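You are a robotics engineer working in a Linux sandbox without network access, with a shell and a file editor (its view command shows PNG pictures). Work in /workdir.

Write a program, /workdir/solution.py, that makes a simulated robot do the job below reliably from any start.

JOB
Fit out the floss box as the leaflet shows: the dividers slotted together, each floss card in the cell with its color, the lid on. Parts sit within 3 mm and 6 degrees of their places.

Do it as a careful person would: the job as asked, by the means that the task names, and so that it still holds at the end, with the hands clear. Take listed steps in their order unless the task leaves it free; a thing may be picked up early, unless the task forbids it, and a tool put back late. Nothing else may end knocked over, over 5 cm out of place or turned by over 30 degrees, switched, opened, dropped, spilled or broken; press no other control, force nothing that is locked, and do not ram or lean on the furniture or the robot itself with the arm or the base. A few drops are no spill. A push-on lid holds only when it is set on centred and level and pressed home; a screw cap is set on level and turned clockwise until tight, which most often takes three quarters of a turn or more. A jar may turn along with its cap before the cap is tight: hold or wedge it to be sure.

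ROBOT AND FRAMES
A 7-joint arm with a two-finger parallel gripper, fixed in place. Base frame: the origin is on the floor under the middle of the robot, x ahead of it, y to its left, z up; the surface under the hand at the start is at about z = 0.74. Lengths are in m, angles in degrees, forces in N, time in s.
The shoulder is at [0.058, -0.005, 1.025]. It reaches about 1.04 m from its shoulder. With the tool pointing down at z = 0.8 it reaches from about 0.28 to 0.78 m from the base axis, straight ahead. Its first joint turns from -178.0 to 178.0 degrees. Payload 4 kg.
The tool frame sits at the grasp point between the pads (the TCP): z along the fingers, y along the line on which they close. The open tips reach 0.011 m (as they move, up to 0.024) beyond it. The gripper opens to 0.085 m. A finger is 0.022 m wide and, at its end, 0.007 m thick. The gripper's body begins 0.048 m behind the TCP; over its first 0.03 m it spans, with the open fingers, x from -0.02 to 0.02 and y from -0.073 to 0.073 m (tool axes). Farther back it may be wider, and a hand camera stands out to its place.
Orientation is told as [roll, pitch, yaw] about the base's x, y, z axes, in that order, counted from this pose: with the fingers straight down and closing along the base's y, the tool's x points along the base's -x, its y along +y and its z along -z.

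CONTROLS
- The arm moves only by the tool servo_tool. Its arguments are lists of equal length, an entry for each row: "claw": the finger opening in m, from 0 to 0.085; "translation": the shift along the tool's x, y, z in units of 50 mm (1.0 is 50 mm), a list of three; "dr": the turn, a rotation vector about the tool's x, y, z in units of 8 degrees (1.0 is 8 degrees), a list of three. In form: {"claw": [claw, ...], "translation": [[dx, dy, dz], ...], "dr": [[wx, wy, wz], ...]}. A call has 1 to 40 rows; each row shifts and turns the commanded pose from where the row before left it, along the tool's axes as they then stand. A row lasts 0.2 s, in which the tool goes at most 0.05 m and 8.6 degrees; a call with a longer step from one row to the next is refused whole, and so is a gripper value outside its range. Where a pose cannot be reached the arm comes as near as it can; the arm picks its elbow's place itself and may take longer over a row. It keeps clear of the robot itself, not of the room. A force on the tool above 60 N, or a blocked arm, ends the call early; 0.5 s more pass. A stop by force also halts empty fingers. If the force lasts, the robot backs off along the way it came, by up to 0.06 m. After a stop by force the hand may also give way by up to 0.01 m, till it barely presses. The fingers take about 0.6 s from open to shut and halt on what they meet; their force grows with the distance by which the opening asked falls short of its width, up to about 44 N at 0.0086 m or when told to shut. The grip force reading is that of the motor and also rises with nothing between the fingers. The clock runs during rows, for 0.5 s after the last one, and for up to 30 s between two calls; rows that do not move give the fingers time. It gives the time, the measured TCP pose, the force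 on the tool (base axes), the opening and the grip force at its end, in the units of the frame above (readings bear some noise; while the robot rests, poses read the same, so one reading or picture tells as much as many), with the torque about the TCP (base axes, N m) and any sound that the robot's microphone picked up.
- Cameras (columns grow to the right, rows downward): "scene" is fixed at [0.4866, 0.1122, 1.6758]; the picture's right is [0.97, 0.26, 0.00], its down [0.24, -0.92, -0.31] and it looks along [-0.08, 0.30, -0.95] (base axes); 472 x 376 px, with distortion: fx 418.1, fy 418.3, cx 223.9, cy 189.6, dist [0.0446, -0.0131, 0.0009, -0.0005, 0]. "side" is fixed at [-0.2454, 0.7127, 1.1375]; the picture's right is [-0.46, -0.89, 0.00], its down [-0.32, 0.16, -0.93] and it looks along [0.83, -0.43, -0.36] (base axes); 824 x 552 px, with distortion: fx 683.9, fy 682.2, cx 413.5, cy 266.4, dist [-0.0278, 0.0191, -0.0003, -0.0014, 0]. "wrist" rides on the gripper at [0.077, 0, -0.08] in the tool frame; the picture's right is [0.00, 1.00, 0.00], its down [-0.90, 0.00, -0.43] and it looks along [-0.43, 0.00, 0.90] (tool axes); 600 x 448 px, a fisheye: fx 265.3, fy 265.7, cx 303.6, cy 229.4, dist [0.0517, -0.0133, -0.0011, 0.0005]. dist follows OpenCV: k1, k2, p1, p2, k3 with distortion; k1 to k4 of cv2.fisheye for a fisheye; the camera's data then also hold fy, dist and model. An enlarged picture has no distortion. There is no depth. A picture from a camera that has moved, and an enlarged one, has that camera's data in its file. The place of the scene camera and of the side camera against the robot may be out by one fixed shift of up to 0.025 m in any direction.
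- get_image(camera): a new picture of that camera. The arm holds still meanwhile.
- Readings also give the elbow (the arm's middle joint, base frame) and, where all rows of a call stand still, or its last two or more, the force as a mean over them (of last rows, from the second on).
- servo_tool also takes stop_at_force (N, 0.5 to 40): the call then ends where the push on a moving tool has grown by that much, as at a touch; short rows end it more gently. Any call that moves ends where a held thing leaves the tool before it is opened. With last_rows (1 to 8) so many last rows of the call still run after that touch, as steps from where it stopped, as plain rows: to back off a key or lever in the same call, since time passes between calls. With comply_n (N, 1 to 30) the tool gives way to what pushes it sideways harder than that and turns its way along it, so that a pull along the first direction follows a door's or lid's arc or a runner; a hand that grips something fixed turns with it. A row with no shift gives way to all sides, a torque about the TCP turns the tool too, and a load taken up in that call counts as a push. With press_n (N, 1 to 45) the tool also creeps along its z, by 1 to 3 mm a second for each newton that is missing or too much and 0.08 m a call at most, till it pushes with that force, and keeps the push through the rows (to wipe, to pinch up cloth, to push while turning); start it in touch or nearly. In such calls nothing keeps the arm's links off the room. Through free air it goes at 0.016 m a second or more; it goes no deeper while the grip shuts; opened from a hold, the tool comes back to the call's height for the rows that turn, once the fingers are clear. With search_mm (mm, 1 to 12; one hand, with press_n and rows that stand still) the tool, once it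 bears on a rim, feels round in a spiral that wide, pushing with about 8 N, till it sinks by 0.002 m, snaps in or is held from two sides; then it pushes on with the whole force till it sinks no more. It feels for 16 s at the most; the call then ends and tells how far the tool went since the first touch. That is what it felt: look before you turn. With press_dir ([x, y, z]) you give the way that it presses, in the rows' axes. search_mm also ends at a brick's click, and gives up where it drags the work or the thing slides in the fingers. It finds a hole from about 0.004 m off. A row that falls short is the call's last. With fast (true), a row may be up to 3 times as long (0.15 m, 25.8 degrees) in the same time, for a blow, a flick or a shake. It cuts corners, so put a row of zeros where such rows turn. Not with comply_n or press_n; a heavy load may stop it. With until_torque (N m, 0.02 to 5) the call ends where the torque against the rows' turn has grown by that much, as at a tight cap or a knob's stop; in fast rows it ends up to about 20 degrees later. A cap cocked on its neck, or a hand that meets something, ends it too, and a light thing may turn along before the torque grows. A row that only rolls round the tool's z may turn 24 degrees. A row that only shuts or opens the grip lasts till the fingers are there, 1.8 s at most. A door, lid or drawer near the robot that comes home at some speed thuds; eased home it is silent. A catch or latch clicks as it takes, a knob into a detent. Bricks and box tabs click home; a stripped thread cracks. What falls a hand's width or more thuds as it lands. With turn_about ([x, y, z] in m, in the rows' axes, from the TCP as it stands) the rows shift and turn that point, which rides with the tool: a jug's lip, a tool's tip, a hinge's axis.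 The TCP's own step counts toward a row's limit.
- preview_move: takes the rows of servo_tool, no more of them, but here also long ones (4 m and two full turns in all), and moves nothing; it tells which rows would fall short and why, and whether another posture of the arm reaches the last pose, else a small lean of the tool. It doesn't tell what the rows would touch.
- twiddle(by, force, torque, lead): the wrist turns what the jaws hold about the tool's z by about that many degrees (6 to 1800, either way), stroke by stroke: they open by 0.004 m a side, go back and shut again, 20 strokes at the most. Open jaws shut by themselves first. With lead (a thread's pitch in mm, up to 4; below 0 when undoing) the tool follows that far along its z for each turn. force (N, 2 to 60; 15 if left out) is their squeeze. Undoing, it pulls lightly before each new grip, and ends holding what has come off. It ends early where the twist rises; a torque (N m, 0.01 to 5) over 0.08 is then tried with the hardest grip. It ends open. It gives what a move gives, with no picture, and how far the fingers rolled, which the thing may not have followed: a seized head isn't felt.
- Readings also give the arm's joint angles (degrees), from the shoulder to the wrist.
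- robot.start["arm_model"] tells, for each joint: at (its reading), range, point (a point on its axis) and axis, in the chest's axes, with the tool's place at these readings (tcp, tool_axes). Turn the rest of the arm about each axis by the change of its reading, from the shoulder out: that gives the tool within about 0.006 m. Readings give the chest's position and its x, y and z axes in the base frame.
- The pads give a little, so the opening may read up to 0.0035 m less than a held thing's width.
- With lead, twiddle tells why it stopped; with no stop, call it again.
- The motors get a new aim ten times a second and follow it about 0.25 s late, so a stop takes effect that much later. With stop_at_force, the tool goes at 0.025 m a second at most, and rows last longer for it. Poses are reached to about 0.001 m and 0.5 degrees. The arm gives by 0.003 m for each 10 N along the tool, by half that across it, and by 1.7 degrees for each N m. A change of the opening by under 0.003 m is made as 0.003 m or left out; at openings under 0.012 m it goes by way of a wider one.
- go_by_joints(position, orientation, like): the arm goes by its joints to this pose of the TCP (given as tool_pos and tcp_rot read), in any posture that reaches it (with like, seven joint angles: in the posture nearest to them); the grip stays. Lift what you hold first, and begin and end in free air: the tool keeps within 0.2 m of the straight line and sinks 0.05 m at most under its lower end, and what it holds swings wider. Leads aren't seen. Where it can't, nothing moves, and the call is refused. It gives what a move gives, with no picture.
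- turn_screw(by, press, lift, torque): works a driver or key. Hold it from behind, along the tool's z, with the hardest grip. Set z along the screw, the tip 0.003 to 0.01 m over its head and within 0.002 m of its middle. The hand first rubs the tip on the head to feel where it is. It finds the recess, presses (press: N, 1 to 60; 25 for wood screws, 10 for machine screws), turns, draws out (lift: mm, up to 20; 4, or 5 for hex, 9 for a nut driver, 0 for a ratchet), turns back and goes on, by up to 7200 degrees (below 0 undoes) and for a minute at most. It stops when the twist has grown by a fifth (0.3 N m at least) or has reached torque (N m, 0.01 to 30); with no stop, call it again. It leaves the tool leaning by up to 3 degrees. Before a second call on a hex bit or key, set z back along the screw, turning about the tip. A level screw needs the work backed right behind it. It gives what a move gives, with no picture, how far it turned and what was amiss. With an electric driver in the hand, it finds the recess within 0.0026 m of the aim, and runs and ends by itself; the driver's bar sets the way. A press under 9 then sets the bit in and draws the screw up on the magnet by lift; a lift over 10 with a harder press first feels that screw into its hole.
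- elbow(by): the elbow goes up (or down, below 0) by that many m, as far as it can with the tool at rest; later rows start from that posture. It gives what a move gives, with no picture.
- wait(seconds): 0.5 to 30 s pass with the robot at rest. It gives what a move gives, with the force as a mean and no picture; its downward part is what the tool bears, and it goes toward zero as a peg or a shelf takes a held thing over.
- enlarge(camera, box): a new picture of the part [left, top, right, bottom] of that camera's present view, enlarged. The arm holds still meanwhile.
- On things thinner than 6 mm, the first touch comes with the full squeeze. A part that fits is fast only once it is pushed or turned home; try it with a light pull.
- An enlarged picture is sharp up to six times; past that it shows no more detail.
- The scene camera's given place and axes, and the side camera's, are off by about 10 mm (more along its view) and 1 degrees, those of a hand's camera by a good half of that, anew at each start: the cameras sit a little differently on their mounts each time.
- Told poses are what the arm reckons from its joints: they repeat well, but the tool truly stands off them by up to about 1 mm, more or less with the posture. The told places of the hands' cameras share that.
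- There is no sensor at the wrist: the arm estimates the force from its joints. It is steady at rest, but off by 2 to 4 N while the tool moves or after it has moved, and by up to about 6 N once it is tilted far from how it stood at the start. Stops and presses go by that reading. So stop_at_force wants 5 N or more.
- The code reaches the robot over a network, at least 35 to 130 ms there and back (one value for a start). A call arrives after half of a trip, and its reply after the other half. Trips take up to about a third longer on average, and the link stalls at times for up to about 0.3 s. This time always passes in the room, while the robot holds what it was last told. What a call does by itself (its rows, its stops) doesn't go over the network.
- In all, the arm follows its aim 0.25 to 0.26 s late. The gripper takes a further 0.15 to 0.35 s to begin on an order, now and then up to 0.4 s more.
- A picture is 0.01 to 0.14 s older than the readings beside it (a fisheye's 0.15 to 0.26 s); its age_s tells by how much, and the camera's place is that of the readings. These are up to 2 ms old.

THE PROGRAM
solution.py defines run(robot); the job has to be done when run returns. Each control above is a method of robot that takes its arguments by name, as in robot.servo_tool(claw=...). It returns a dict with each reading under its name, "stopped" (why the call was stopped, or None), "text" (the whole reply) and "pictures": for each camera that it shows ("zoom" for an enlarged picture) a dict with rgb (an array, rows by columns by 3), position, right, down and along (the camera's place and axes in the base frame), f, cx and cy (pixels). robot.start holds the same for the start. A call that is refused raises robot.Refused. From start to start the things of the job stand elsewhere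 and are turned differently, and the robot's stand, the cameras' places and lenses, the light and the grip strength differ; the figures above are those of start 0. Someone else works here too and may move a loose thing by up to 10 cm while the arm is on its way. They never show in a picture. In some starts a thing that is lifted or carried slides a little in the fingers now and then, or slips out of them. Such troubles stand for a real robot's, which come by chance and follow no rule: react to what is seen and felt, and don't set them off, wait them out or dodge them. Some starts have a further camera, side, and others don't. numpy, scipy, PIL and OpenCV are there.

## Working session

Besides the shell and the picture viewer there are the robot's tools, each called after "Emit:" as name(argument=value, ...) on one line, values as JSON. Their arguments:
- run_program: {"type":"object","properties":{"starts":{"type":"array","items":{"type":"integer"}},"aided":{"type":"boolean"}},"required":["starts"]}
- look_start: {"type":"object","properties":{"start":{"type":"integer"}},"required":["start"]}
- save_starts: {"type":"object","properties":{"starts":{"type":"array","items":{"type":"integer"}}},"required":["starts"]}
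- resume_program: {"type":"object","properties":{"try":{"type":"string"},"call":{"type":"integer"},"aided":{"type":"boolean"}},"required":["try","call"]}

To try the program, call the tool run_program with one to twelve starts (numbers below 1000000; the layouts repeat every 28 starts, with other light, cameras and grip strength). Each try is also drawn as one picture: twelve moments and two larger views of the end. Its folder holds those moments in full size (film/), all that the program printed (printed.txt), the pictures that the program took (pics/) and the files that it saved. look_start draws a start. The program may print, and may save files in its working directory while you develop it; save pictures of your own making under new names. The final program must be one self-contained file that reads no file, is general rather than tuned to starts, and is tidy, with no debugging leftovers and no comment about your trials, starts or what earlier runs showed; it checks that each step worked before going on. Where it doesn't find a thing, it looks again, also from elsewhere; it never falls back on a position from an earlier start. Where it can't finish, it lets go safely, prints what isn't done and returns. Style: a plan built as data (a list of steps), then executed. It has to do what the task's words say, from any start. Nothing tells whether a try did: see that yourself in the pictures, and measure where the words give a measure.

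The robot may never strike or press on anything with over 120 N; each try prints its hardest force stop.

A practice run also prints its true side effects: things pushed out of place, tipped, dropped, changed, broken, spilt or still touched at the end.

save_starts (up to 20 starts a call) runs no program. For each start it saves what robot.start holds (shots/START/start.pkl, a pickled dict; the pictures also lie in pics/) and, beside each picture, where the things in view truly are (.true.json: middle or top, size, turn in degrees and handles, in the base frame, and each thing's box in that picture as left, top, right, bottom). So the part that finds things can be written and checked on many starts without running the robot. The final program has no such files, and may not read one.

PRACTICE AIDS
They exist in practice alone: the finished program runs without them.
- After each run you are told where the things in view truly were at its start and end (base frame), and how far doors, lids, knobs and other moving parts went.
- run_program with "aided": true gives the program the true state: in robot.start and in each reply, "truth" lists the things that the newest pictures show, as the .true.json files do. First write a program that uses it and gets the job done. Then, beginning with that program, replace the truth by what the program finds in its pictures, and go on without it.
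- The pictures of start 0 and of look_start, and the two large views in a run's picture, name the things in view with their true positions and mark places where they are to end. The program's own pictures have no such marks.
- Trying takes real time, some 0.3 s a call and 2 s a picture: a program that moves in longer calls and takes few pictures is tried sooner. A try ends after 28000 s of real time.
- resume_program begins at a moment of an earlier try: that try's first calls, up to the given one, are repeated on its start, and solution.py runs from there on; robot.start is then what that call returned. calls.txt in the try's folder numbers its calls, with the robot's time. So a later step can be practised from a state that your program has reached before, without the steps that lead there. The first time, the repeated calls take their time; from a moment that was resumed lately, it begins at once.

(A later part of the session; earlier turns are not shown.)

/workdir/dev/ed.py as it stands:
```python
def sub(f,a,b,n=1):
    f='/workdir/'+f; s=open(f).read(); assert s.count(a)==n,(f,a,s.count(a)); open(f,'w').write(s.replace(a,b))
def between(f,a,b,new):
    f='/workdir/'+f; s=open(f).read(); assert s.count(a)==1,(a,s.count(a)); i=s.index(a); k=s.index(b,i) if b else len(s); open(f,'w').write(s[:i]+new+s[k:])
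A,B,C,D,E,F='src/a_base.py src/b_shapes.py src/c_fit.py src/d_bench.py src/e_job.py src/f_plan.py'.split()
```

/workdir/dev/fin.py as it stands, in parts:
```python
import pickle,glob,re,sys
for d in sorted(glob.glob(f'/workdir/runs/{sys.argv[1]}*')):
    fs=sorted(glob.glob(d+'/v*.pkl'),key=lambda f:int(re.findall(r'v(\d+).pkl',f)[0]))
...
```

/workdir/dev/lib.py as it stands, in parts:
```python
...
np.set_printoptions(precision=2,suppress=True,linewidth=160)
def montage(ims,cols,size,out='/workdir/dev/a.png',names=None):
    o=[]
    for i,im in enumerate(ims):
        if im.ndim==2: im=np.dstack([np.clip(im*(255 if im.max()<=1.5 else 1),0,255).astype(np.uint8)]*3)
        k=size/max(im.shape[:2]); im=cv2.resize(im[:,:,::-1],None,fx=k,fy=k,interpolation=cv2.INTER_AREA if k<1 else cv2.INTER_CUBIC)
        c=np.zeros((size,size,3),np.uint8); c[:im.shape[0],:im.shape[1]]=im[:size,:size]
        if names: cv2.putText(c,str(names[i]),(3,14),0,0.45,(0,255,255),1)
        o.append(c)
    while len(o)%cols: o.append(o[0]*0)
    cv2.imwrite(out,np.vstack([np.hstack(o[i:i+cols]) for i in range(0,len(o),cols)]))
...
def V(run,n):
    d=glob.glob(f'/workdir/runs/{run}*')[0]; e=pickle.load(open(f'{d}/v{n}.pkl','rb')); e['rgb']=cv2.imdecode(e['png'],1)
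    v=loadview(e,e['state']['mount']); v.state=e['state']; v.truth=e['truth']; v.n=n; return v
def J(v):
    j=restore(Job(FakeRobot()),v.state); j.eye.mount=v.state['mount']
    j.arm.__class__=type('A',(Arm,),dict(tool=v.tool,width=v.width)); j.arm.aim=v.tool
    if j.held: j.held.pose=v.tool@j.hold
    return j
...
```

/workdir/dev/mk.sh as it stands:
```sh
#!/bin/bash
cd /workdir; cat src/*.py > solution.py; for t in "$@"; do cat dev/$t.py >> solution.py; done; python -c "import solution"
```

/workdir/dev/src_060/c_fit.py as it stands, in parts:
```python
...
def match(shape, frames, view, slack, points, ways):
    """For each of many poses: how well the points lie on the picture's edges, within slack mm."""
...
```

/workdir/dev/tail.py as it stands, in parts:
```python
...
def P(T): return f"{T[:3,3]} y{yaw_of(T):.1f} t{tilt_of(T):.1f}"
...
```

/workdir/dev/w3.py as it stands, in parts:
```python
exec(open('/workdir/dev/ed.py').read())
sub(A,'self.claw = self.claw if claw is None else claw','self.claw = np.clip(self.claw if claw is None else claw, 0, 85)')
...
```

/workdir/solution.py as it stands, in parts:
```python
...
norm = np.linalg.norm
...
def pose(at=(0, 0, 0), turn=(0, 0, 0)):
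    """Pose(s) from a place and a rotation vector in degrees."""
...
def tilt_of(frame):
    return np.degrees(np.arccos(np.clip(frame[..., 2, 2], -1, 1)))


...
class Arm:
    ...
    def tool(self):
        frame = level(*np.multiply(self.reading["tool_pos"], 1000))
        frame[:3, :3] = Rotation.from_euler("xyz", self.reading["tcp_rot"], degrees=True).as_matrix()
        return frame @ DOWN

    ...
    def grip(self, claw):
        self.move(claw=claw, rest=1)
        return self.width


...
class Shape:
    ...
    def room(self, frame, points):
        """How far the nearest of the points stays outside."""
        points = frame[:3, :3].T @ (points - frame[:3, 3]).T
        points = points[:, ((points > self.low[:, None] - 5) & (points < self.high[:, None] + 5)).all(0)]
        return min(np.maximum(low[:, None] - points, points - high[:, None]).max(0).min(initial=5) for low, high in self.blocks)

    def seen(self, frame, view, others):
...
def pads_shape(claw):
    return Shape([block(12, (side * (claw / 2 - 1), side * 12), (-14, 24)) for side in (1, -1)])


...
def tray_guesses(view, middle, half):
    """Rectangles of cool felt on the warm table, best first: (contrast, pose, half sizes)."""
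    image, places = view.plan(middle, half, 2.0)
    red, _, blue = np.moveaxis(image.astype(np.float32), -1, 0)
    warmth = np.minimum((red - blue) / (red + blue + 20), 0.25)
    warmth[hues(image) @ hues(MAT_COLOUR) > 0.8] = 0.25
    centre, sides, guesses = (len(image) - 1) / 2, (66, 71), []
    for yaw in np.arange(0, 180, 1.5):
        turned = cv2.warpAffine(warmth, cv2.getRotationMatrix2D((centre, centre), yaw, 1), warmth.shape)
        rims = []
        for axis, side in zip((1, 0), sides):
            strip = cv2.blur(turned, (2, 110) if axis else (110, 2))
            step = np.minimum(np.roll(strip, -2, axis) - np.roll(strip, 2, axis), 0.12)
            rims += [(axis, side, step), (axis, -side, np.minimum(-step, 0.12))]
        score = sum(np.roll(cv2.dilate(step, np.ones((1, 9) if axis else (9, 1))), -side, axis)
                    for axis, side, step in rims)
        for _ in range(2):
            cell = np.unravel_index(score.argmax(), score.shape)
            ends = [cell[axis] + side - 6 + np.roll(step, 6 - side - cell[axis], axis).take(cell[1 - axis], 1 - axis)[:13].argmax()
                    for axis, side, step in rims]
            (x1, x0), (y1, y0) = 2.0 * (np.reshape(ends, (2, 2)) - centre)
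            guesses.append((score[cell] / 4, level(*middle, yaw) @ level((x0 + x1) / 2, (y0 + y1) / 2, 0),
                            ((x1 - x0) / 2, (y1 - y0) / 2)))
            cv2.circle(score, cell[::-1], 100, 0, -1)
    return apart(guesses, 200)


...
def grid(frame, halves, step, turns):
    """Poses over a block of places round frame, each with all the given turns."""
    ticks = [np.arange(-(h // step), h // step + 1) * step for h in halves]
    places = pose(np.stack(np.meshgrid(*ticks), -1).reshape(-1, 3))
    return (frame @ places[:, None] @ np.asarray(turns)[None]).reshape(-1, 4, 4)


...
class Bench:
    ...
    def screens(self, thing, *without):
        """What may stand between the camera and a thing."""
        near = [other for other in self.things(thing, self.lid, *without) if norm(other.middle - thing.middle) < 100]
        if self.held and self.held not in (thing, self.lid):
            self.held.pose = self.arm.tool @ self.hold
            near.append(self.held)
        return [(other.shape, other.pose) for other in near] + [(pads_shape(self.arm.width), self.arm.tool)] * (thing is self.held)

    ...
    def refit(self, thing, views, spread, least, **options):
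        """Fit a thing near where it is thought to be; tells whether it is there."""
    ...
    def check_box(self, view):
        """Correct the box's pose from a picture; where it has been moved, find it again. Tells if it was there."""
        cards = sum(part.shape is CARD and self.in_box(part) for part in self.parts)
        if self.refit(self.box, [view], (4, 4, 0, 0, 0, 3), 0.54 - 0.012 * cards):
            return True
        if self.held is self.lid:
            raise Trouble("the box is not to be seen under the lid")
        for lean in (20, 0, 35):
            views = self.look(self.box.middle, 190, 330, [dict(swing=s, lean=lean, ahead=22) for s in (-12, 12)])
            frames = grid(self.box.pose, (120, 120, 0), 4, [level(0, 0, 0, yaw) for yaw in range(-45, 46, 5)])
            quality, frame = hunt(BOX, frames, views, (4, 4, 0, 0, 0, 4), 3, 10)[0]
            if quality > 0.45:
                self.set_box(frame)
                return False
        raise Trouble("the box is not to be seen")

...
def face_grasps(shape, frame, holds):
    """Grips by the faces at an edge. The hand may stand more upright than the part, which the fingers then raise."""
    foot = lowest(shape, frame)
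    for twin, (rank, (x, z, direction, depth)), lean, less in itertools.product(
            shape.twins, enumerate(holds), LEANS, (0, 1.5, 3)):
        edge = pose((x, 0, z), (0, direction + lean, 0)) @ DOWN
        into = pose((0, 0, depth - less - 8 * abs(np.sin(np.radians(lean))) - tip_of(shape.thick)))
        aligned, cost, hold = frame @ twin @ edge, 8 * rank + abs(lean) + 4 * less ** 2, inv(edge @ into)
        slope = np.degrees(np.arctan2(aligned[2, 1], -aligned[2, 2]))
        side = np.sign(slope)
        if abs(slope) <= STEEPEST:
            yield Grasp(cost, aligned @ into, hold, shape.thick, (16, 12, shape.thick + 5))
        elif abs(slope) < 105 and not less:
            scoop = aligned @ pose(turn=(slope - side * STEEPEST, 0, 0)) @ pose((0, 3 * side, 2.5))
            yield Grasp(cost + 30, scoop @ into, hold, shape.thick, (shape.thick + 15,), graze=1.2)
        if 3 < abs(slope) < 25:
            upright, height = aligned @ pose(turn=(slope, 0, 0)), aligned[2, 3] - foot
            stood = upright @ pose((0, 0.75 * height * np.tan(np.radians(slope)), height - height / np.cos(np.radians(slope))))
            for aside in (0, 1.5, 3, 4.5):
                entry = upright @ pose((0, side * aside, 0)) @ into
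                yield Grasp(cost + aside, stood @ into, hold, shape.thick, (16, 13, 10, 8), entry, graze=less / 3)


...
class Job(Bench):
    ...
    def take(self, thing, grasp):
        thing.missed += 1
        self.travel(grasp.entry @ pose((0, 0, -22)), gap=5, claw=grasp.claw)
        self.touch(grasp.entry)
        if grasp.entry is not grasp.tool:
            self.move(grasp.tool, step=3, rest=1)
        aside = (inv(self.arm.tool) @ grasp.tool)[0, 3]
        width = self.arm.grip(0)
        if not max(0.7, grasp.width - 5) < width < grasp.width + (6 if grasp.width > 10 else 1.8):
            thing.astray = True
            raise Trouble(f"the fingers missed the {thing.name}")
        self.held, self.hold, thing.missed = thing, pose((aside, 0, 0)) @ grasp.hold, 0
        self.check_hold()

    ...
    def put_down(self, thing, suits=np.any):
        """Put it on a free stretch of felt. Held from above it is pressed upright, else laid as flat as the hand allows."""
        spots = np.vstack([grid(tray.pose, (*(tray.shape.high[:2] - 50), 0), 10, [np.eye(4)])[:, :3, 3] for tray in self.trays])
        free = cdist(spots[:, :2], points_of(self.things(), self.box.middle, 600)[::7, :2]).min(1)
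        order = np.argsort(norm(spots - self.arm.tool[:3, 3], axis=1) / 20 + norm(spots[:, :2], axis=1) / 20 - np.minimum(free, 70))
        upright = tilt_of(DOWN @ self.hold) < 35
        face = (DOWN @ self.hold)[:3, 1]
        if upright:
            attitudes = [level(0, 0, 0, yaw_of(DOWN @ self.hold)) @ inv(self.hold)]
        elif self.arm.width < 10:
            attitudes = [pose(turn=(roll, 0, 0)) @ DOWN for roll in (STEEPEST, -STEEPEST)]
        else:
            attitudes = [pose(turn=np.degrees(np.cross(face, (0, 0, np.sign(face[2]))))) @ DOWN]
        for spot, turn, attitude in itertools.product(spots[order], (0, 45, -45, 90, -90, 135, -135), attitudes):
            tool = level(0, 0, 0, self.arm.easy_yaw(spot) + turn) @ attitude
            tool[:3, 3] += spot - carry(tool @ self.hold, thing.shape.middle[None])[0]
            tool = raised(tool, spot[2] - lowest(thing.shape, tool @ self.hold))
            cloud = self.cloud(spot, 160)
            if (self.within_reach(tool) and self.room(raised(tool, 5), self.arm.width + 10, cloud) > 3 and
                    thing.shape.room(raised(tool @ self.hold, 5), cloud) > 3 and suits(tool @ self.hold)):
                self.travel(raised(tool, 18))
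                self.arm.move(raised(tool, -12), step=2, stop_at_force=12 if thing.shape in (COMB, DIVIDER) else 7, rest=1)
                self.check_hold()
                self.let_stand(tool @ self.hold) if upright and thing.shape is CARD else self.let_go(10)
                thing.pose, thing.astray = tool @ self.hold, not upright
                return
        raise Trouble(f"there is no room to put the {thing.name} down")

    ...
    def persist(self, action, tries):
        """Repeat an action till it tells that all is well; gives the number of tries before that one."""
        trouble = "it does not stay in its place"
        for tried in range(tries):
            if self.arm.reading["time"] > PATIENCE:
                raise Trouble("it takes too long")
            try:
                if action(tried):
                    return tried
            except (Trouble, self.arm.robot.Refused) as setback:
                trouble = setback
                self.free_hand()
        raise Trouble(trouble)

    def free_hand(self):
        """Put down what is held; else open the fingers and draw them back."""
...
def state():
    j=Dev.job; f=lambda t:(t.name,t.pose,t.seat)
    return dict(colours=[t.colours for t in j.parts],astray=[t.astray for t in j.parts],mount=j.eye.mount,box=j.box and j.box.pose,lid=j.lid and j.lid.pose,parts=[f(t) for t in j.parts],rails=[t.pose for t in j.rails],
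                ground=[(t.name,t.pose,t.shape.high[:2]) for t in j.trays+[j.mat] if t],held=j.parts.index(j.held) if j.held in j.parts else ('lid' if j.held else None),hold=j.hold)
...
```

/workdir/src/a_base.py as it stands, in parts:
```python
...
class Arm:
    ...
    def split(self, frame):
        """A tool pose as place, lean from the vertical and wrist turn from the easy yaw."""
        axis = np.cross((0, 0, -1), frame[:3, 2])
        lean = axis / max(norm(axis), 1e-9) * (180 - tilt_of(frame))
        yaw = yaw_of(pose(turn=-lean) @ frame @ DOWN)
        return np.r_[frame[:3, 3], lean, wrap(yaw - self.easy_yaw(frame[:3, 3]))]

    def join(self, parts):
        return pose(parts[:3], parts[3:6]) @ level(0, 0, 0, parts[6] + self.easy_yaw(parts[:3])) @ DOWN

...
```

```bash
cd /workdir; python - <<'E'
import re,glob,numpy as np
rows=[]
for f in sorted(glob.glob('runs/059*/log.txt')+glob.glob('runs/06*/log.txt')):
    if '060_start44' in f: continue
    L=open(f).read().split('\n')
    for i,l in enumerate(L):
        m=re.match(r'  refit box v\[(\d+)\] q([\d.]+) (\w+) .* d\[([^\]]*)\].*ERR\[([^\]]*)\]',l)
        if m:
            d=np.array(m[4].split(),float); e=np.array(m[5].split(),float)
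            rows.append((np.hypot(*e[:2]),np.hypot(*d[:2]),float(m[2]),m[3],f[5:16],int(m[1]),' '.join(L[i+1].split()[:3])+' / '+' '.join(L[i+2].split()[:3])))
a=np.array([r[:3] for r in rows]); print(len(a),np.percentile(a[:,0],[50,90,99]),np.percentile(a[:,1],[50,90,99]))
for r in sorted(rows,reverse=True)[:14]: print(np.round(r[:3],2),r[3:])
print([ (round(r[1],1),round(r[0],1),r[4],r[5]) for r in sorted(rows,key=lambda r:-r[1])[:12]])
print([r[2:6] for r in rows if r[3]=='False'])
E
```

```text
1496 [0.60827625 1.22879362 1.70246428] [0.3        0.67082039 1.36846139]
[4.47 4.   0.5 ] ('True', '061_start46', 155, 'view 156 call / lid hold [')
[2.91 2.53 0.63] ('True', '061_start44', 153, 'view 154 call / lid hold [')
[2.33 2.73 0.44] ('True', '059_start33', 220, 'view 221 call / lid hold [')
[2.25 0.32 0.6 ] ('True', '060_start37', 176, 'read grey card / read black card')
[2.21 1.22 0.67] ('True', '061_start41', 71, 'read teal card / read green card')
[2.2  1.77 0.87] ('True', '060_start41', 24, 'read comb strip / settled comb strip')
[2.19 0.45 0.62] ('True', '060_start37', 174, 'read purple card / read grey card')
[2.04 1.03 0.57] ('True', '061_start41', 128, 'read blue card / settled blue card')
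[1.97 0.22 0.62] ('True', '060_start37', 175, 'read pink card / read black card')
[1.89 0.61 0.55] ('True', '060_start37', 172, 'read purple card / read blue card')
[1.89 0.   0.56] ('True', '060_start37', 173, 'read blue card / read pink card')
[1.82 1.9  0.5 ] ('True', '061_start41', 178, 'move c575 t827.7 / view 179 call')
[1.8  1.   0.82] ('True', '061_start41', 25, 'read comb strip / settled comb strip')
[1.79 0.36 0.89] ('True', '060_start37', 25, 'read comb strip / settled comb strip')
[(np.float64(4.0), np.float64(4.5), '061_start46', 155), (np.float64(3.7), np.float64(0.8), '061_start46', 159), (np.float64(2.7), np.float64(2.3), '059_start33', 220), (np.float64(2.7), np.float64(1.1), '060_start38', 61), (np.float64(2.6), np.float64(0.7), '061_start49', 18), (np.float64(2.5), np.float64(2.9), '061_start44', 153), (np.float64(2.5), np.float64(0.7), '061_start44', 18), (np.float64(2.2), np.float64(0.7), '061_start44', 157), (np.float64(2.0), np.float64(0.4), '059_start33', 224), (np.float64(2.0), np.float64(0.9), '060_start38', 66), (np.float64(1.9), np.float64(1.8), '061_start41', 178), (np.float64(1.8), np.float64(0.8), '059_start31', 18)]
[]
```

```bash
cd /workdir; cat > /tmp/e3.py <<'E'
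exec(open('/workdir/dev/ed.py').read())
sub(E,'''        width = self.arm.grip(0)
        if not max(0.7, grasp.width - 5) < width < grasp.width + (6 if grasp.width > 10 else 1.8):''','''        width = self.arm.grip(0)
        square = grasp.width < 10 and tilt_of(grasp.tool) > 155  # the pads lie flat on the faces at once
        if not max(0.7, grasp.width - 5) < width < grasp.width + (1.1 if square else 6):''')
sub(D,'''        if self.refit(self.box, [view], (4, 4, 0, 0, 0, 3), 0.54 - 0.012 * cards):
            return True''','''        spread = (1, 1, 0, 0, 0, 1) if self.held is self.lid else (4, 4, 0, 0, 0, 3)  # the lid's edges can pass for the rim
        if self.refit(self.box, [view], spread, 0.54 - 0.012 * cards):
            return True''')
sub(E,'''                trouble = setback
                self.free_hand()''','''                print(f"Setback: {setback}.")
                trouble = setback
                self.free_hand()''')
E
python /tmp/e3.py; dev/mk.sh; python -m pyflakes solution.py 2>&1 | head; awk 'length>125{print FILENAME": "FNR": "length}' src/*.py; python - <<'E'
import ast,re
s=open('/workdir/solution.py').read(); t=ast.parse(s)
names=[n.name for n in ast.walk(t) if isinstance(n,(ast.FunctionDef,ast.ClassDef))]+[x.id for n in t.body if isinstance(n,ast.Assign) for tg in n.targets for x in ast.walk(tg) if isinstance(x,ast.Name)]+[a.asname or a.name for n in t.body if isinstance(n,(ast.Import,ast.ImportFrom)) for a in n.names]
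print([n for n in names if len(re.findall(r'\b'+n+r'\b',s))<2], len(s.split('\n')))
E
grep -n "#" solution.py | grep -v "# ---" ; grep -n "open(\|pickle\|truth" solution.py
```

```text
python3.13: No module named pyflakes
src/b_shapes.py: 82: 128
src/c_fit.py: 156: 131
src/d_bench.py: 49: 131
src/e_job.py: 42: 127
src/e_job.py: 275: 128
src/e_job.py: 277: 132
src/e_job.py: 467: 127
['run'] 1809
464:# In the hand a card is seen edge on, where only the tips of its flanges tell how it has turned about the grip.
1104:        spread = (1, 1, 0, 0, 0, 1) if self.held is self.lid else (4, 4, 0, 0, 0, 3)  # the lid's edges can pass for the rim
1327:FUSS, PATIENCE = 1600, 2500  # seconds after which leaning cards are left as they are, and the work as well
1373:        square = grasp.width < 10 and tilt_of(grasp.tool) > 155  # the pads lie flat on the faces at once
1439:            if stop and self.held.shape is not CARD:  # a card's slanted corner only eases the box aside
```

```bash
cd /workdir; cat > /tmp/e4.py <<'E'
exec(open('/workdir/dev/ed.py').read())
sub(B,'''        return min(np.maximum(low[:, None] - points, points - high[:, None]).max(0).min(initial=5) for low, high in self.blocks)''',
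'''        return min(np.maximum(low[:, None] - points, points - high[:, None]).max(0).min(initial=5)
                   for low, high in self.blocks)''')
sub(C,'''            ends = [cell[axis] + side - 6 + np.roll(step, 6 - side - cell[axis], axis).take(cell[1 - axis], 1 - axis)[:13].argmax()
                    for axis, side, step in rims]''','''            ends = [first + np.roll(step, -first, axis).take(cell[1 - axis], 1 - axis)[:13].argmax()
                    for axis, side, step in rims for first in [cell[axis] + side - 6]]''')
sub(D,'''        return [(other.shape, other.pose) for other in near] + [(pads_shape(self.arm.width), self.arm.tool)] * (thing is self.held)''',
'''        pads = [(pads_shape(self.arm.width), self.arm.tool)] if thing is self.held else []
        return [(other.shape, other.pose) for other in near] + pads''')
sub(E,'''            stood = upright @ pose((0, 0.75 * height * np.tan(np.radians(slope)), height - height / np.cos(np.radians(slope))))''',
'''            angle = np.radians(slope)
            stood = upright @ pose((0, 0.75 * height * np.tan(angle), height - height / np.cos(angle)))''')
sub(E,'''        spots = np.vstack([grid(tray.pose, (*(tray.shape.high[:2] - 50), 0), 10, [np.eye(4)])[:, :3, 3] for tray in self.trays])''',
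'''        spots = np.vstack([grid(tray.pose, (*(tray.shape.high[:2] - 50), 0), 10, [np.eye(4)])[:, :3, 3]
                           for tray in self.trays])''')
sub(E,'''        order = np.argsort(norm(spots - self.arm.tool[:3, 3], axis=1) / 20 + norm(spots[:, :2], axis=1) / 20 - np.minimum(free, 70))''',
'''        far = norm(spots - self.arm.tool[:3, 3], axis=1) + norm(spots[:, :2], axis=1)
        order = np.argsort(far / 20 - np.minimum(free, 70))''')
E
python /tmp/e4.py; awk 'length>125{print FILENAME": "FNR": "$0}' src/*.py; dev/mk.sh; python - <<'E'
exec(open('/workdir/dev/lib.py').read())
v=V('061_start50',7); j=J(v)
import glob
for n in range(5,10):
    v=V('061_start50',n)
    if v.lens.get('model')=='fisheye' and v.state['box'] is not None:
        print(n,[(round(s,3),T[:2,3],h) for s,T,h in tray_guesses(v,v.state['box'][:3,3]+(0,0,1.6),480)[:2]])
print([(T[:2,3],h) for _,T,h in V('061_start50',20).state['ground']])
E
cp solution.py dev/final_a.py
```

```text
src/e_job.py: 470:         """Fill the seats, each with the nearest free part of its name; the far seats first, to carry nothing over the rest."""
6 [(np.float32(0.12), array([670.22, 276.16]), (np.float64(133.0), np.float64(145.0))), (np.float32(0.119), array([332.9 , 607.08]), (np.float64(135.0), np.float64(145.0)))]
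[(array([670.22, 276.16]), array([136., 148.])), (array([332.9 , 607.08]), array([138., 148.])), (array([497.94, 443.74]), array([147.08,  77.07]))]
```

```bash
cd /workdir; python - <<'E'
exec(open('/workdir/dev/ed.py').read())
sub(E,"Fill the seats, each with the nearest free part of its name; the far seats first, to carry nothing over the rest.","Fill each seat with the nearest free part of its name; the far seats first, to carry nothing over the rest.")
E
dev/mk.sh; cp solution.py dev/final_a.py; tail -3 solution.py
```

```text
    else:
        print("The floss box is fitted out and closed.")
    job.stand_clear()
```

Emit:
run_program(starts=[112,113,114,115,116,117])

```text
start 112: the program ran to its end; ended at 921 s after 629 calls; force stops 0; side effects: none; picture: runs/062_start112/film.png
truly, at the start (base frame, m): floss box middle [0.47, 0.414, 0.758], turned -45.0 degrees; comb strip middle [0.619, 0.145, 0.762], turned 45.0 degrees; comb strip middle [0.649, 0.115, 0.762], turned 45.0 degrees; tab divider middle [0.499, 0.265, 0.769], turned -45.0 degrees; tab divider middle [0.529, 0.235, 0.769], turned -45.0 degrees; tab divider middle [0.558, 0.205, 0.769], turned -45.0 degrees; tab divider middle [0.588, 0.176, 0.769], turned -45.0 degrees; floss card middle [0.337, 0.604, 0.77], turned -45.0 degrees; floss card middle [0.237, 0.569, 0.77], turned -45.0 degrees; floss card middle [0.402, 0.538, 0.77], turned -45.0 degrees; floss card middle [0.272, 0.669, 0.77], turned -45.0 degrees; floss card middle [0.302, 0.504, 0.77], turned -45.0 degrees; floss card middle [0.27, 0.536, 0.77], turned -45.0 degrees; floss card middle [0.369, 0.571, 0.77], turned -45.0 degrees; floss card middle [0.335, 0.471, 0.77], turned -45.0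 degrees; floss card middle [0.304, 0.636, 0.77], turned -45.0 degrees
truly, at the end (base frame, m): floss box middle [0.473, 0.409, 0.758], turned -44.0 degrees; comb strip middle [0.48, 0.416, 0.76], turned 136.0 degrees; comb strip middle [0.466, 0.401, 0.76], turned 136.0 degrees; tab divider middle [0.455, 0.426, 0.767], turned -44.0 degrees; tab divider middle [0.467, 0.414, 0.767], turned -44.0 degrees; tab divider middle [0.48, 0.403, 0.767], turned -44.0 degrees; tab divider middle [0.491, 0.391, 0.767], turned -44.0 degrees; floss card middle [0.471, 0.454, 0.769], turned -43.0 degrees; floss card middle [0.483, 0.444, 0.769], turned -43.0 degrees; floss card middle [0.496, 0.432, 0.769], turned -43.0 degrees; floss card middle [0.508, 0.42, 0.769], turned -43.0 degrees; floss card middle [0.521, 0.408, 0.769], turned -43.0 degrees; floss card middle [0.427, 0.408, 0.769], turned -43.0 degrees; floss card middle [0.439, 0.397, 0.769], turned -43.0 degrees; floss card middle [0.451, 0.384, 0.769], turned -43.0 degrees; floss card middle [0.464, 0.373, 0.769], turned -43.0 degrees
Setback: the lid does not go on.
The floss box is fitted out and closed.

start 113: the program ran to its end; ended at 746 s after 492 calls; force stops 0; side effects: none; picture: runs/062_start113/film.png
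truly, at the start (base frame, m): floss box middle [0.581, 0.299, 0.758], turned -136.0 degrees; comb strip middle [0.692, 0.002, 0.762], turned 44.0 degrees; comb strip middle [0.721, -0.028, 0.762], turned 44.0 degrees; tab divider middle [0.573, 0.124, 0.769], turned -46.0 degrees; tab divider middle [0.603, 0.094, 0.769], turned -46.0 degrees; tab divider middle [0.632, 0.064, 0.769], turned -46.0 degrees; tab divider middle [0.661, 0.034, 0.769], turned -46.0 degrees; floss card middle [0.408, 0.462, 0.77], turned -45.0 degrees; floss card middle [0.308, 0.427, 0.77], turned -45.0 degrees; floss card middle [0.473, 0.397, 0.77], turned -45.0 degrees; floss card middle [0.343, 0.527, 0.77], turned -45.0 degrees; floss card middle [0.373, 0.362, 0.77], turned -45.0 degrees; floss card middle [0.34, 0.395, 0.77], turned -45.0 degrees; floss card middle [0.44, 0.43, 0.77], turned -45.0 degrees; floss card middle [0.406, 0.33, 0.77], turned -45.0 degrees; floss card middle [0.375, 0.495, 0.77], turned -45.0 degrees
truly, at the end (base frame, m): floss box middle [0.581, 0.298, 0.758], turned -136.0 degrees; comb strip middle [0.574, 0.305, 0.76], turned 44.0 degrees; comb strip middle [0.588, 0.291, 0.76], turned 44.0 degrees; tab divider middle [0.599, 0.315, 0.767], turned -136.0 degrees; tab divider middle [0.587, 0.304, 0.767], turned -136.0 degrees; tab divider middle [0.575, 0.292, 0.767], turned -136.0 degrees; tab divider middle [0.563, 0.28, 0.767], turned -136.0 degrees; floss card middle [0.629, 0.299, 0.769], turned -135.0 degrees; floss card middle [0.616, 0.287, 0.769], turned -135.0 degrees; floss card middle [0.604, 0.275, 0.769], turned -135.0 degrees; floss card middle [0.591, 0.263, 0.769], turned -135.0 degrees; floss card middle [0.58, 0.251,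 0.769], turned -135.0 degrees; floss card middle [0.582, 0.345, 0.769], turned -135.0 degrees; floss card middle [0.571, 0.333, 0.769], turned -136.0 degrees; floss card middle [0.559, 0.322, 0.769], turned -135.0 degrees; floss card middle [0.546, 0.31, 0.769], turned -135.0 degrees
The floss box is fitted out and closed.

start 114: the program ran to its end; ended at 708 s after 503 calls; force stops 0; side effects: none; picture: runs/062_start114/film.png
truly, at the start (base frame, m): floss box middle [0.541, 0.414, 0.758], turned -45.0 degrees; comb strip middle [0.699, 0.14, 0.762], turned 44.0 degrees; comb strip middle [0.728, 0.11, 0.762], turned 44.0 degrees; tab divider middle [0.58, 0.261, 0.769], turned -46.0 degrees; tab divider middle [0.609, 0.231, 0.769], turned -46.0 degrees; tab divider middle [0.639, 0.201, 0.769], turned -46.0 degrees; tab divider middle [0.668, 0.171, 0.769], turned -46.0 degrees; floss card middle [0.408, 0.604, 0.77], turned -45.0 degrees; floss card middle [0.308, 0.569, 0.77], turned -45.0 degrees; floss card middle [0.473, 0.538, 0.77], turned -45.0 degrees; floss card middle [0.343, 0.669, 0.77], turned -45.0 degrees; floss card middle [0.373, 0.504, 0.77], turned -45.0 degrees; floss card middle [0.34, 0.536, 0.77], turned -45.0 degrees; floss card middle [0.44, 0.571, 0.77], turned -45.0 degrees; floss card middle [0.406, 0.471, 0.77], turned -45.0 degrees; floss card middle [0.375, 0.636, 0.77], turned -45.0 degrees
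truly, at the end (base frame, m): floss box middle [0.541, 0.414, 0.758], turned -45.0 degrees; comb strip middle [0.548, 0.422, 0.76], turned -44.0 degrees; comb strip middle [0.534, 0.407, 0.76], turned -44.0 degrees; tab divider middle [0.522, 0.432, 0.767], turned -45.0 degrees; tab divider middle [0.534, 0.421, 0.767], turned -45.0 degrees; tab divider middle [0.547, 0.409, 0.767], turned -45.0 degrees; tab divider middle [0.559, 0.397, 0.767], turned -45.0 degrees; floss card middle [0.539, 0.462, 0.769], turned -45.0 degrees; floss card middle [0.551, 0.45, 0.769], turned -45.0 degrees; floss card middle [0.563, 0.438, 0.769], turned -44.0 degrees; floss card middle [0.576, 0.426, 0.769], turned -45.0 degrees; floss card middle [0.588, 0.415, 0.769], turned -45.0 degrees; floss card middle [0.494, 0.416, 0.769], turned -45.0 degrees; floss card middle [0.506, 0.404, 0.769], turned -45.0 degrees; floss card middle [0.517, 0.392, 0.769], turned -45.0 degrees; floss card middle [0.53, 0.38, 0.769], turned -45.0 degrees
The floss box is fitted out and closed.

start 115: the program ran to its end; ended at 802 s after 600 calls; force stops 0; side effects: none; picture: runs/062_start115/film.png
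truly, at the start (base frame, m): floss box middle [0.48, 0.404, 0.758], turned 117.0 degrees; comb strip middle [0.654, 0.18, 0.762], turned 45.0 degrees; comb strip middle [0.684, 0.15, 0.762], turned 45.0 degrees; tab divider middle [0.534, 0.3, 0.769], turned -45.0 degrees; tab divider middle [0.564, 0.27, 0.769], turned -45.0 degrees; tab divider middle [0.594, 0.241, 0.769], turned -45.0 degrees; tab divider middle [0.623, 0.211, 0.769], turned -45.0 degrees; floss card middle [0.372, 0.639, 0.77], turned -45.0 degrees; floss card middle [0.273, 0.604, 0.77], turned -45.0 degrees; floss card middle [0.437, 0.574, 0.77], turned -45.0 degrees; floss card middle [0.307, 0.704, 0.77], turned -45.0 degrees; floss card middle [0.338, 0.539, 0.77], turned -45.0 degrees; floss card middle [0.305, 0.572, 0.77], turned -45.0 degrees; floss card middle [0.405, 0.606, 0.77], turned -45.0 degrees; floss card middle [0.37, 0.507, 0.77], turned -45.0 degrees; floss card middle [0.34, 0.671, 0.77], turned -45.0 degrees
truly, at the end (base frame, m): floss box middle [0.48, 0.403, 0.758], turned 119.0 degrees; comb strip middle [0.472, 0.399, 0.76], turned 118.0 degrees; comb strip middle [0.489, 0.408, 0.76], turned 118.0 degrees; tab divider middle [0.468, 0.425, 0.767], turned -61.0 degrees; tab divider middle [0.476, 0.411, 0.767], turned -62.0 degrees; tab divider middle [0.485, 0.396, 0.767], turned -61.0 degrees; tab divider middle [0.492, 0.381, 0.767], turned -61.0 degrees; floss card middle [0.469, 0.358, 0.769], turned -61.0 degrees; floss card middle [0.46, 0.373, 0.769], turned -61.0 degrees; floss card middle [0.452, 0.389, 0.769], turned -61.0 degrees; floss card middle [0.445, 0.403, 0.769], turned -61.0 degrees; floss card middle [0.436, 0.417, 0.769], turned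 -61.0 degrees; floss card middle [0.525, 0.389, 0.769], turned -61.0 degrees; floss card middle [0.518, 0.404, 0.769], turned -61.0 degrees; floss card middle [0.51, 0.42, 0.769], turned -61.0 degrees; floss card middle [0.501, 0.434, 0.769], turned -61.0 degrees
Setback: the comb strip slipped out.
The floss box is fitted out and closed.

start 116: the program ran to its end; ended at 868 s after 601 calls; force stops 0; side effects: none; picture: runs/062_start116/film.png
truly, at the start (base frame, m): floss box middle [0.488, 0.416, 0.758], turned 124.0 degrees; comb strip middle [0.655, 0.176, 0.762], turned 46.0 degrees; comb strip middle [0.685, 0.146, 0.762], turned 46.0 degrees; tab divider middle [0.533, 0.294, 0.769], turned -44.0 degrees; tab divider middle [0.563, 0.265, 0.769], turned -44.0 degrees; tab divider middle [0.593, 0.236, 0.769], turned -44.0 degrees; tab divider middle [0.624, 0.206, 0.769], turned -44.0 degrees; floss card middle [0.372, 0.639, 0.77], turned -45.0 degrees; floss card middle [0.273, 0.604, 0.77], turned -45.0 degrees; floss card middle [0.437, 0.574, 0.77], turned -45.0 degrees; floss card middle [0.307, 0.704, 0.77], turned -45.0 degrees; floss card middle [0.338, 0.539, 0.77], turned -45.0 degrees; floss card middle [0.305, 0.572, 0.77], turned -45.0 degrees; floss card middle [0.405, 0.606, 0.77], turned -45.0 degrees; floss card middle [0.37, 0.507, 0.77], turned -45.0 degrees; floss card middle [0.34, 0.671, 0.77], turned -45.0 degrees
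truly, at the end (base frame, m): floss box middle [0.489, 0.415, 0.758], turned 127.0 degrees; comb strip middle [0.481, 0.409, 0.76], turned 127.0 degrees; comb strip middle [0.497, 0.421, 0.76], turned 127.0 degrees; tab divider middle [0.474, 0.435, 0.767], turned -54.0 degrees; tab divider middle [0.484, 0.421, 0.767], turned -54.0 degrees; tab divider middle [0.494, 0.409, 0.767], turned -54.0 degrees; tab divider middle [0.504, 0.395, 0.767], turned -53.0 degrees; floss card middle [0.483, 0.369, 0.769], turned -53.0 degrees; floss card middle [0.474, 0.382, 0.769], turned -53.0 degrees; floss card middle [0.463, 0.396, 0.769], turned -53.0 degrees; floss card middle [0.453, 0.408, 0.769], turned -53.0 degrees; floss card middle [0.443, 0.423, 0.769], turned -53.0 degrees; floss card middle [0.535, 0.407, 0.769], turned -53.0 degrees; floss card middle [0.525, 0.421, 0.769], turned -53.0 degrees; floss card middle [0.515, 0.436, 0.769], turned -53.0 degrees; floss card middle [0.505, 0.448, 0.769], turned -53.0 degrees
Setback: the comb strip slipped out.
The floss box is fitted out and closed.

start 117: the program ran to its end; ended at 861 s after 639 calls; force stops 0; side effects: none; picture: runs/062_start117/film.png
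truly, at the start (base frame, m): floss box middle [0.541, 0.343, 0.758], turned -45.0 degrees; comb strip middle [0.687, 0.07, 0.762], turned 44.0 degrees; comb strip middle [0.717, 0.04, 0.762], turned 44.0 degrees; tab divider middle [0.568, 0.191, 0.769], turned -46.0 degrees; tab divider middle [0.597, 0.161, 0.769], turned -46.0 degrees; tab divider middle [0.627, 0.131, 0.769], turned -46.0 degrees; tab divider middle [0.656, 0.101, 0.769], turned -46.0 degrees; floss card middle [0.408, 0.533, 0.77], turned -45.0 degrees; floss card middle [0.308, 0.498, 0.77], turned -45.0 degrees; floss card middle [0.473, 0.468, 0.77], turned -45.0 degrees; floss card middle [0.343, 0.598, 0.77], turned -45.0 degrees; floss card middle [0.373, 0.433, 0.77], turned -45.0 degrees; floss card middle [0.34, 0.466, 0.77], turned -45.0 degrees; floss card middle [0.44, 0.5, 0.77], turned -45.0 degrees; floss card middle [0.406, 0.401, 0.77], turned -45.0 degrees; floss card middle [0.375, 0.565, 0.77], turned -45.0 degrees
truly, at the end (base frame, m): floss box middle [0.539, 0.345, 0.758], turned -45.0 degrees; comb strip middle [0.546, 0.352, 0.76], turned -45.0 degrees; comb strip middle [0.532, 0.338, 0.76], turned -45.0 degrees; tab divider middle [0.521, 0.363, 0.768], turned -45.0 degrees; tab divider middle [0.533, 0.351, 0.767], turned -45.0 degrees; tab divider middle [0.544, 0.339, 0.767], turned -45.0 degrees; tab divider middle [0.557, 0.327, 0.767], turned -45.0 degrees; floss card middle [0.538, 0.392, 0.769], turned -45.0 degrees; floss card middle [0.55, 0.379, 0.769], turned -45.0 degrees; floss card middle [0.562, 0.368, 0.769], turned -44.0 degrees; floss card middle [0.574, 0.356, 0.769], turned -45.0 degrees; floss card middle [0.586, 0.344, 0.769], turned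 -44.0 degrees; floss card middle [0.492, 0.346, 0.769], turned -44.0 degrees; floss card middle [0.505, 0.334, 0.769], turned -44.0 degrees; floss card middle [0.516, 0.323, 0.769], turned -44.0 degrees; floss card middle [0.528, 0.31, 0.769], turned -45.0 degrees
The floss box is fitted out and closed.
```

```bash
cd /workdir; ls runs/062_start112 runs/062_start112/film; cat runs/062_start112/printed.txt | cut -c1-200; ls runs/062_start112/pics | tail -8; tail -5 runs/062_start112/calls.txt | cut -c1-250
```

```text
runs/062_start112:
calls.txt
film
film.png
pics
printed.txt
solution.py

runs/062_start112/film:
00_0s.png
01_41s.png
02_79s.png
03_109s.png
04_159s.png
05_226s.png
06_313s.png
07_431s.png
08_595s.png
09_697s.png
10_818s.png
11_921s.png
Setback: the lid does not go on.
The floss box is fitted out and closed.
676_zoom.json
676_zoom.png
678_zoom.json
678_zoom.png
680_zoom.json
680_zoom.png
682_zoom.json
682_zoom.png
625 917.1 s servo_tool
626 917.2 s enlarge
627 918.7 s servo_tool
628 918.9 s enlarge
629 920.7 s servo_tool
```

View /workdir/runs/062_start112/film.png

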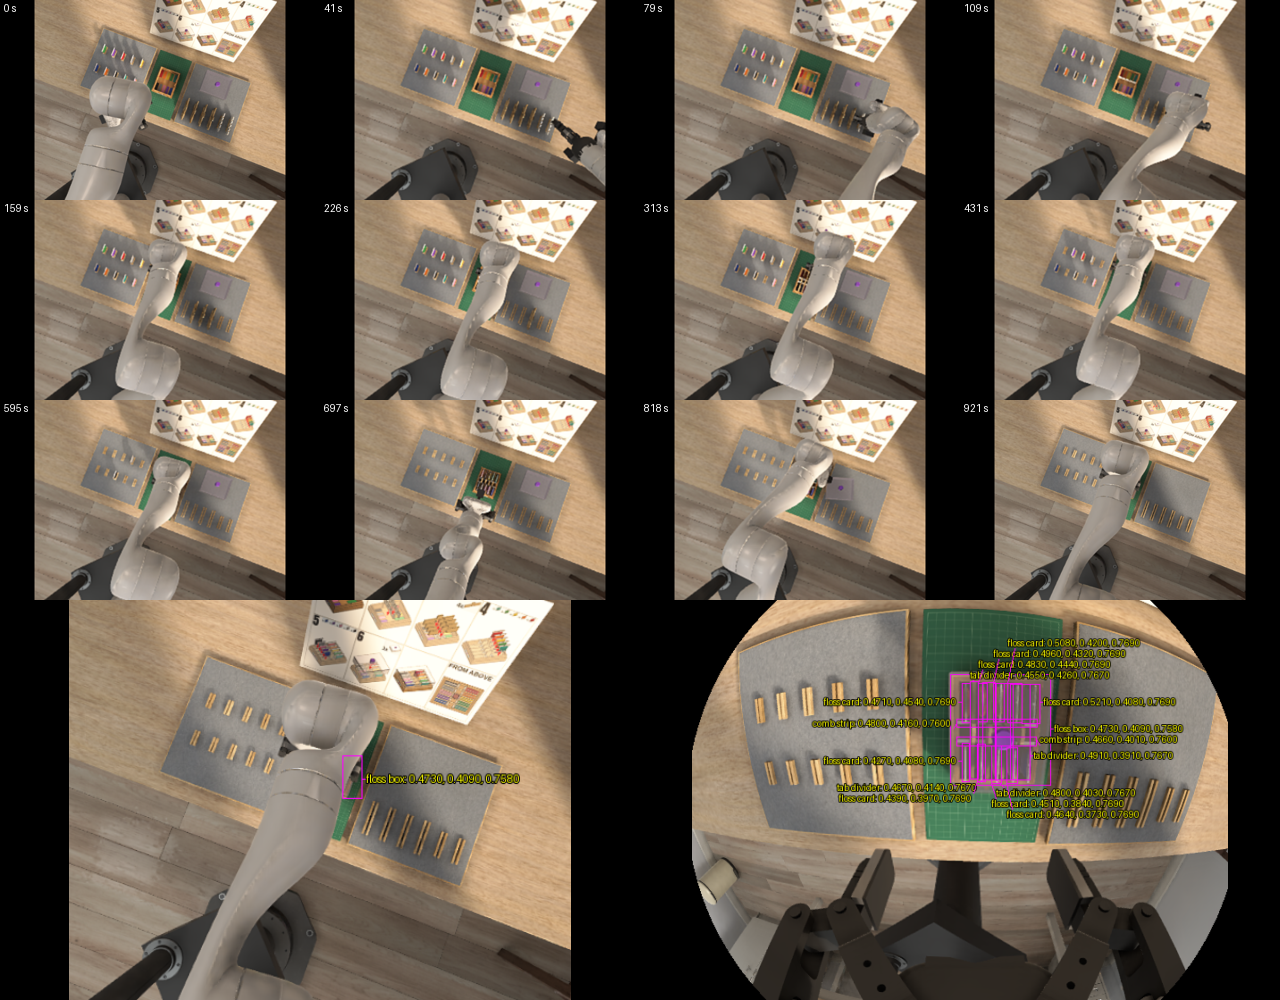

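```bash
cd /workdir; cat > dev/meas.py <<'E'
"""lines: start | box x y yaw | 2 combs, 4 dividers, 9 cards as x y (mm)"""
import sys,numpy as np
cells=[(17*(k%5)-34,32.5) if k<5 else (34-17*(k%5),-32.5) for k in range(10)]; del cells[5]
for l in sys.stdin:
    s,b,p=l.split('|'); x,y,a=map(float,b.split()); a=np.radians(a); P=np.array(p.split(),float).reshape(-1,2)-(x,y)
    L=P@np.array([[np.cos(a),-np.sin(a)],[np.sin(a),np.cos(a)]])
    c=[min(np.hypot(q[0],q[1]-t) for t in(10,-10)) for q in L[:2]]; d=[min(np.hypot(q[0]-t,q[1]) for t in(-25.5,-8.5,8.5,25.5)) for q in L[2:6]]
    k=np.hypot(*(L[6:]-cells).T)
    print(s,'combs %.1f dividers %.1f cards %.1f'%(max(c),max(d),max(k)),'across',np.round((L[6:]-cells)[:,0],1))
E
python dev/meas.py <<'E'
112|473 409 -44|480 416 466 401 455 426 467 414 480 403 491 391 471 454 483 444 496 432 508 420 521 408 427 408 439 397 451 384 464 373
113|581 298 -136|574 305 588 291 599 315 587 304 575 292 563 280 629 299 616 287 604 275 591 263 580 251 582 345 571 333 559 322 546 310
114|541 414 -45|548 422 534 407 522 432 534 421 547 409 559 397 539 462 551 450 563 438 576 426 588 415 494 416 506 404 517 392 530 380
115|480 403 119|472 399 489 408 468 425 476 411 485 396 492 381 469 358 460 373 452 389 445 403 436 417 525 389 518 404 510 420 501 434
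116|489 415 127|481 409 497 421 474 435 484 421 494 409 504 395 483 369 474 382 463 396 453 408 443 423 535 407 525 421 515 436 505 448
117|539 345 -45|546 352 532 338 521 363 533 351 544 339 557 327 538 392 550 379 562 368 574 356 586 344 492 346 505 334 516 323 528 310
E
cat > dev/ends.py <<'E'
import glob,sys,cv2,numpy as np
o=[]
for d in sorted(glob.glob(f'/workdir/runs/{sys.argv[1]}*')):
    f=sorted(glob.glob(d+'/pics/*_zoom.png'),key=lambda f:int(f.split('/')[-1].split('_')[0]))[int(sys.argv[2])]
    im=cv2.imread(f); k=430/max(im.shape[:2]); im=cv2.resize(im,None,fx=k,fy=k,interpolation=cv2.INTER_AREA); c=np.zeros((430,430,3),np.uint8); c[:im.shape[0],:im.shape[1]]=im[:430,:430]
    cv2.putText(c,d.split('_')[-1],(3,16),0,.6,(0,255,255),2); o.append(c)
while len(o)%3: o.append(o[0]*0)
cv2.imwrite('/workdir/dev/a.png',np.vstack([np.hstack(o[i:i+3]) for i in range(0,len(o),3)]))
E
python dev/ends.py 062 -12
```

```text
112 combs 0.8 dividers 0.9 cards 52.5 across [  1.3  -0.1   0.6   0.5   1.2 -49.4 -16.1  18.5  52.5]
113 combs 0.2 dividers 0.8 cards 50.8 across [ -1.2  -0.5  -0.6   0.1  -0.6 -50.4 -17.1  16.2  50.8]
114 combs 0.9 dividers 1.4 cards 51.7 across [ -1.4  -1.4  -1.4  -0.7  -1.5 -51.6 -17.7  15.6  50.3]
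115 combs 1.1 dividers 1.0 cards 51.1 across [ -0.    0.5   1.3  -0.   -0.4 -51.1 -17.5  17.3  50.9]
116 combs 0.0 dividers 0.8 cards 51.1 across [  0.9  -0.3   0.5  -0.9   0.1 -51.1 -16.9  18.1  50.7]
117 combs 0.1 dividers 1.0 cards 51.0 across [  0.1   0.7   0.   -0.   -0.1 -50.9 -16.3  16.3  51. ]
```

View /workdir/dev/a.png

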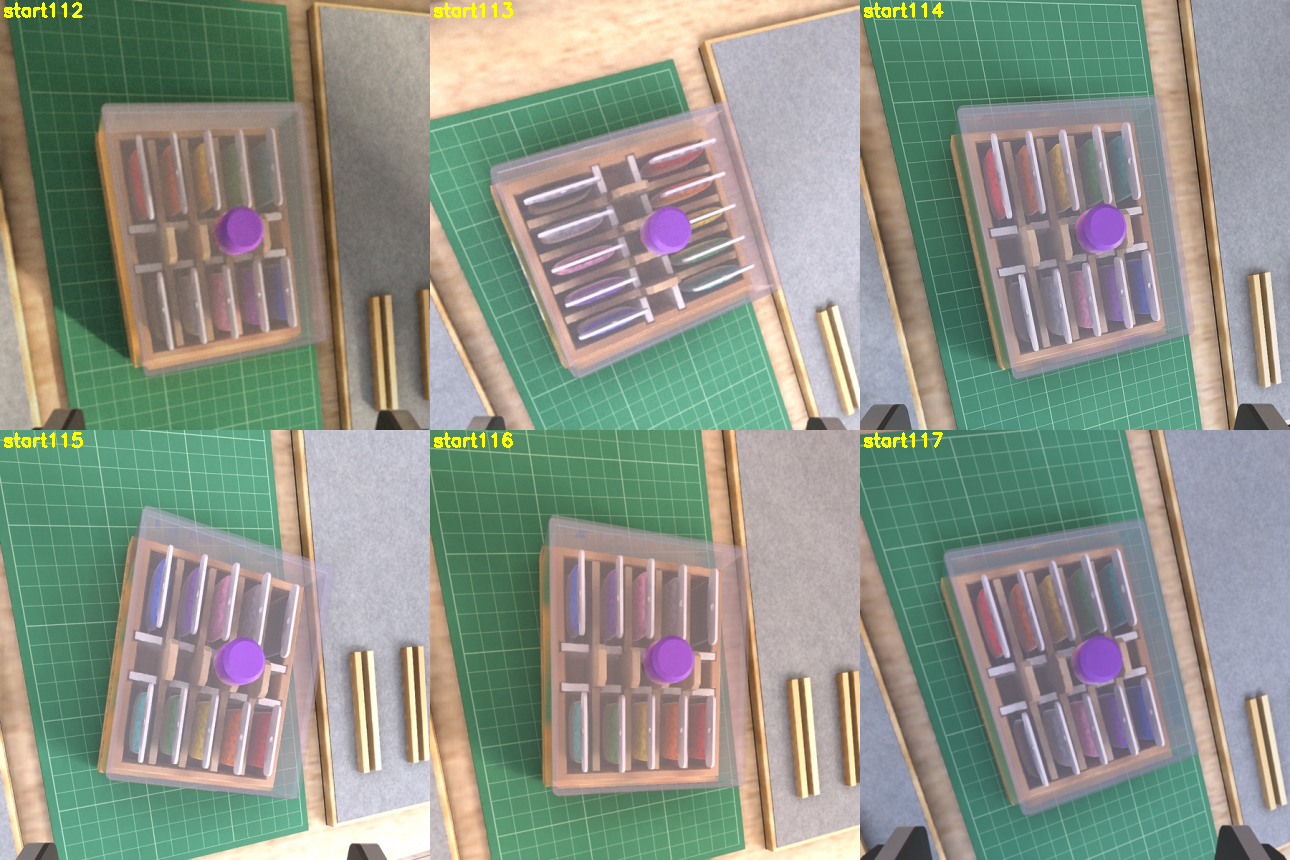

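```bash
cd /workdir; sed -i 's/^cells=.*/cells=[(17*k-34,32.5) for k in range(5)]+[(17*k-34,-32.5) for k in range(4)]/' dev/meas.py; cat > dev/m062.txt <<'E'
112|473 409 -44|480 416 466 401 455 426 467 414 480 403 491 391 471 454 483 444 496 432 508 420 521 408 427 408 439 397 451 384 464 373
113|581 298 -136|574 305 588 291 599 315 587 304 575 292 563 280 629 299 616 287 604 275 591 263 580 251 582 345 571 333 559 322 546 310
114|541 414 -45|548 422 534 407 522 432 534 421 547 409 559 397 539 462 551 450 563 438 576 426 588 415 494 416 506 404 517 392 530 380
115|480 403 119|472 399 489 408 468 425 476 411 485 396 492 381 469 358 460 373 452 389 445 403 436 417 525 389 518 404 510 420 501 434
116|489 415 127|481 409 497 421 474 435 484 421 494 409 504 395 483 369 474 382 463 396 453 408 443 423 535 407 525 421 515 436 505 448
117|539 345 -45|546 352 532 338 521 363 533 351 544 339 557 327 538 392 550 379 562 368 574 356 586 344 492 346 505 334 516 323 528 310
E
python dev/meas.py < dev/m062.txt; cmp solution.py dev/final_a.py
```

```text
112 combs 0.8 dividers 0.9 cards 2.0 across [ 1.3 -0.1  0.6  0.5  1.2  1.6  0.9  1.5  1.5]
113 combs 0.2 dividers 0.8 cards 1.2 across [-1.2 -0.5 -0.6  0.1 -0.6  0.6 -0.1 -0.8 -0.2]
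114 combs 0.9 dividers 1.4 cards 2.1 across [-1.4 -1.4 -1.4 -0.7 -1.5 -0.6 -0.7 -1.4 -0.7]
115 combs 1.1 dividers 1.0 cards 2.0 across [-0.   0.5  1.3 -0.  -0.4 -0.1 -0.5  0.3 -0.1]
116 combs 0.0 dividers 0.8 cards 1.4 across [ 0.9 -0.3  0.5 -0.9  0.1 -0.1  0.1  1.1 -0.3]
117 combs 0.1 dividers 1.0 cards 1.0 across [ 0.1  0.7  0.  -0.  -0.1  0.1  0.7 -0.7 -0. ]
```

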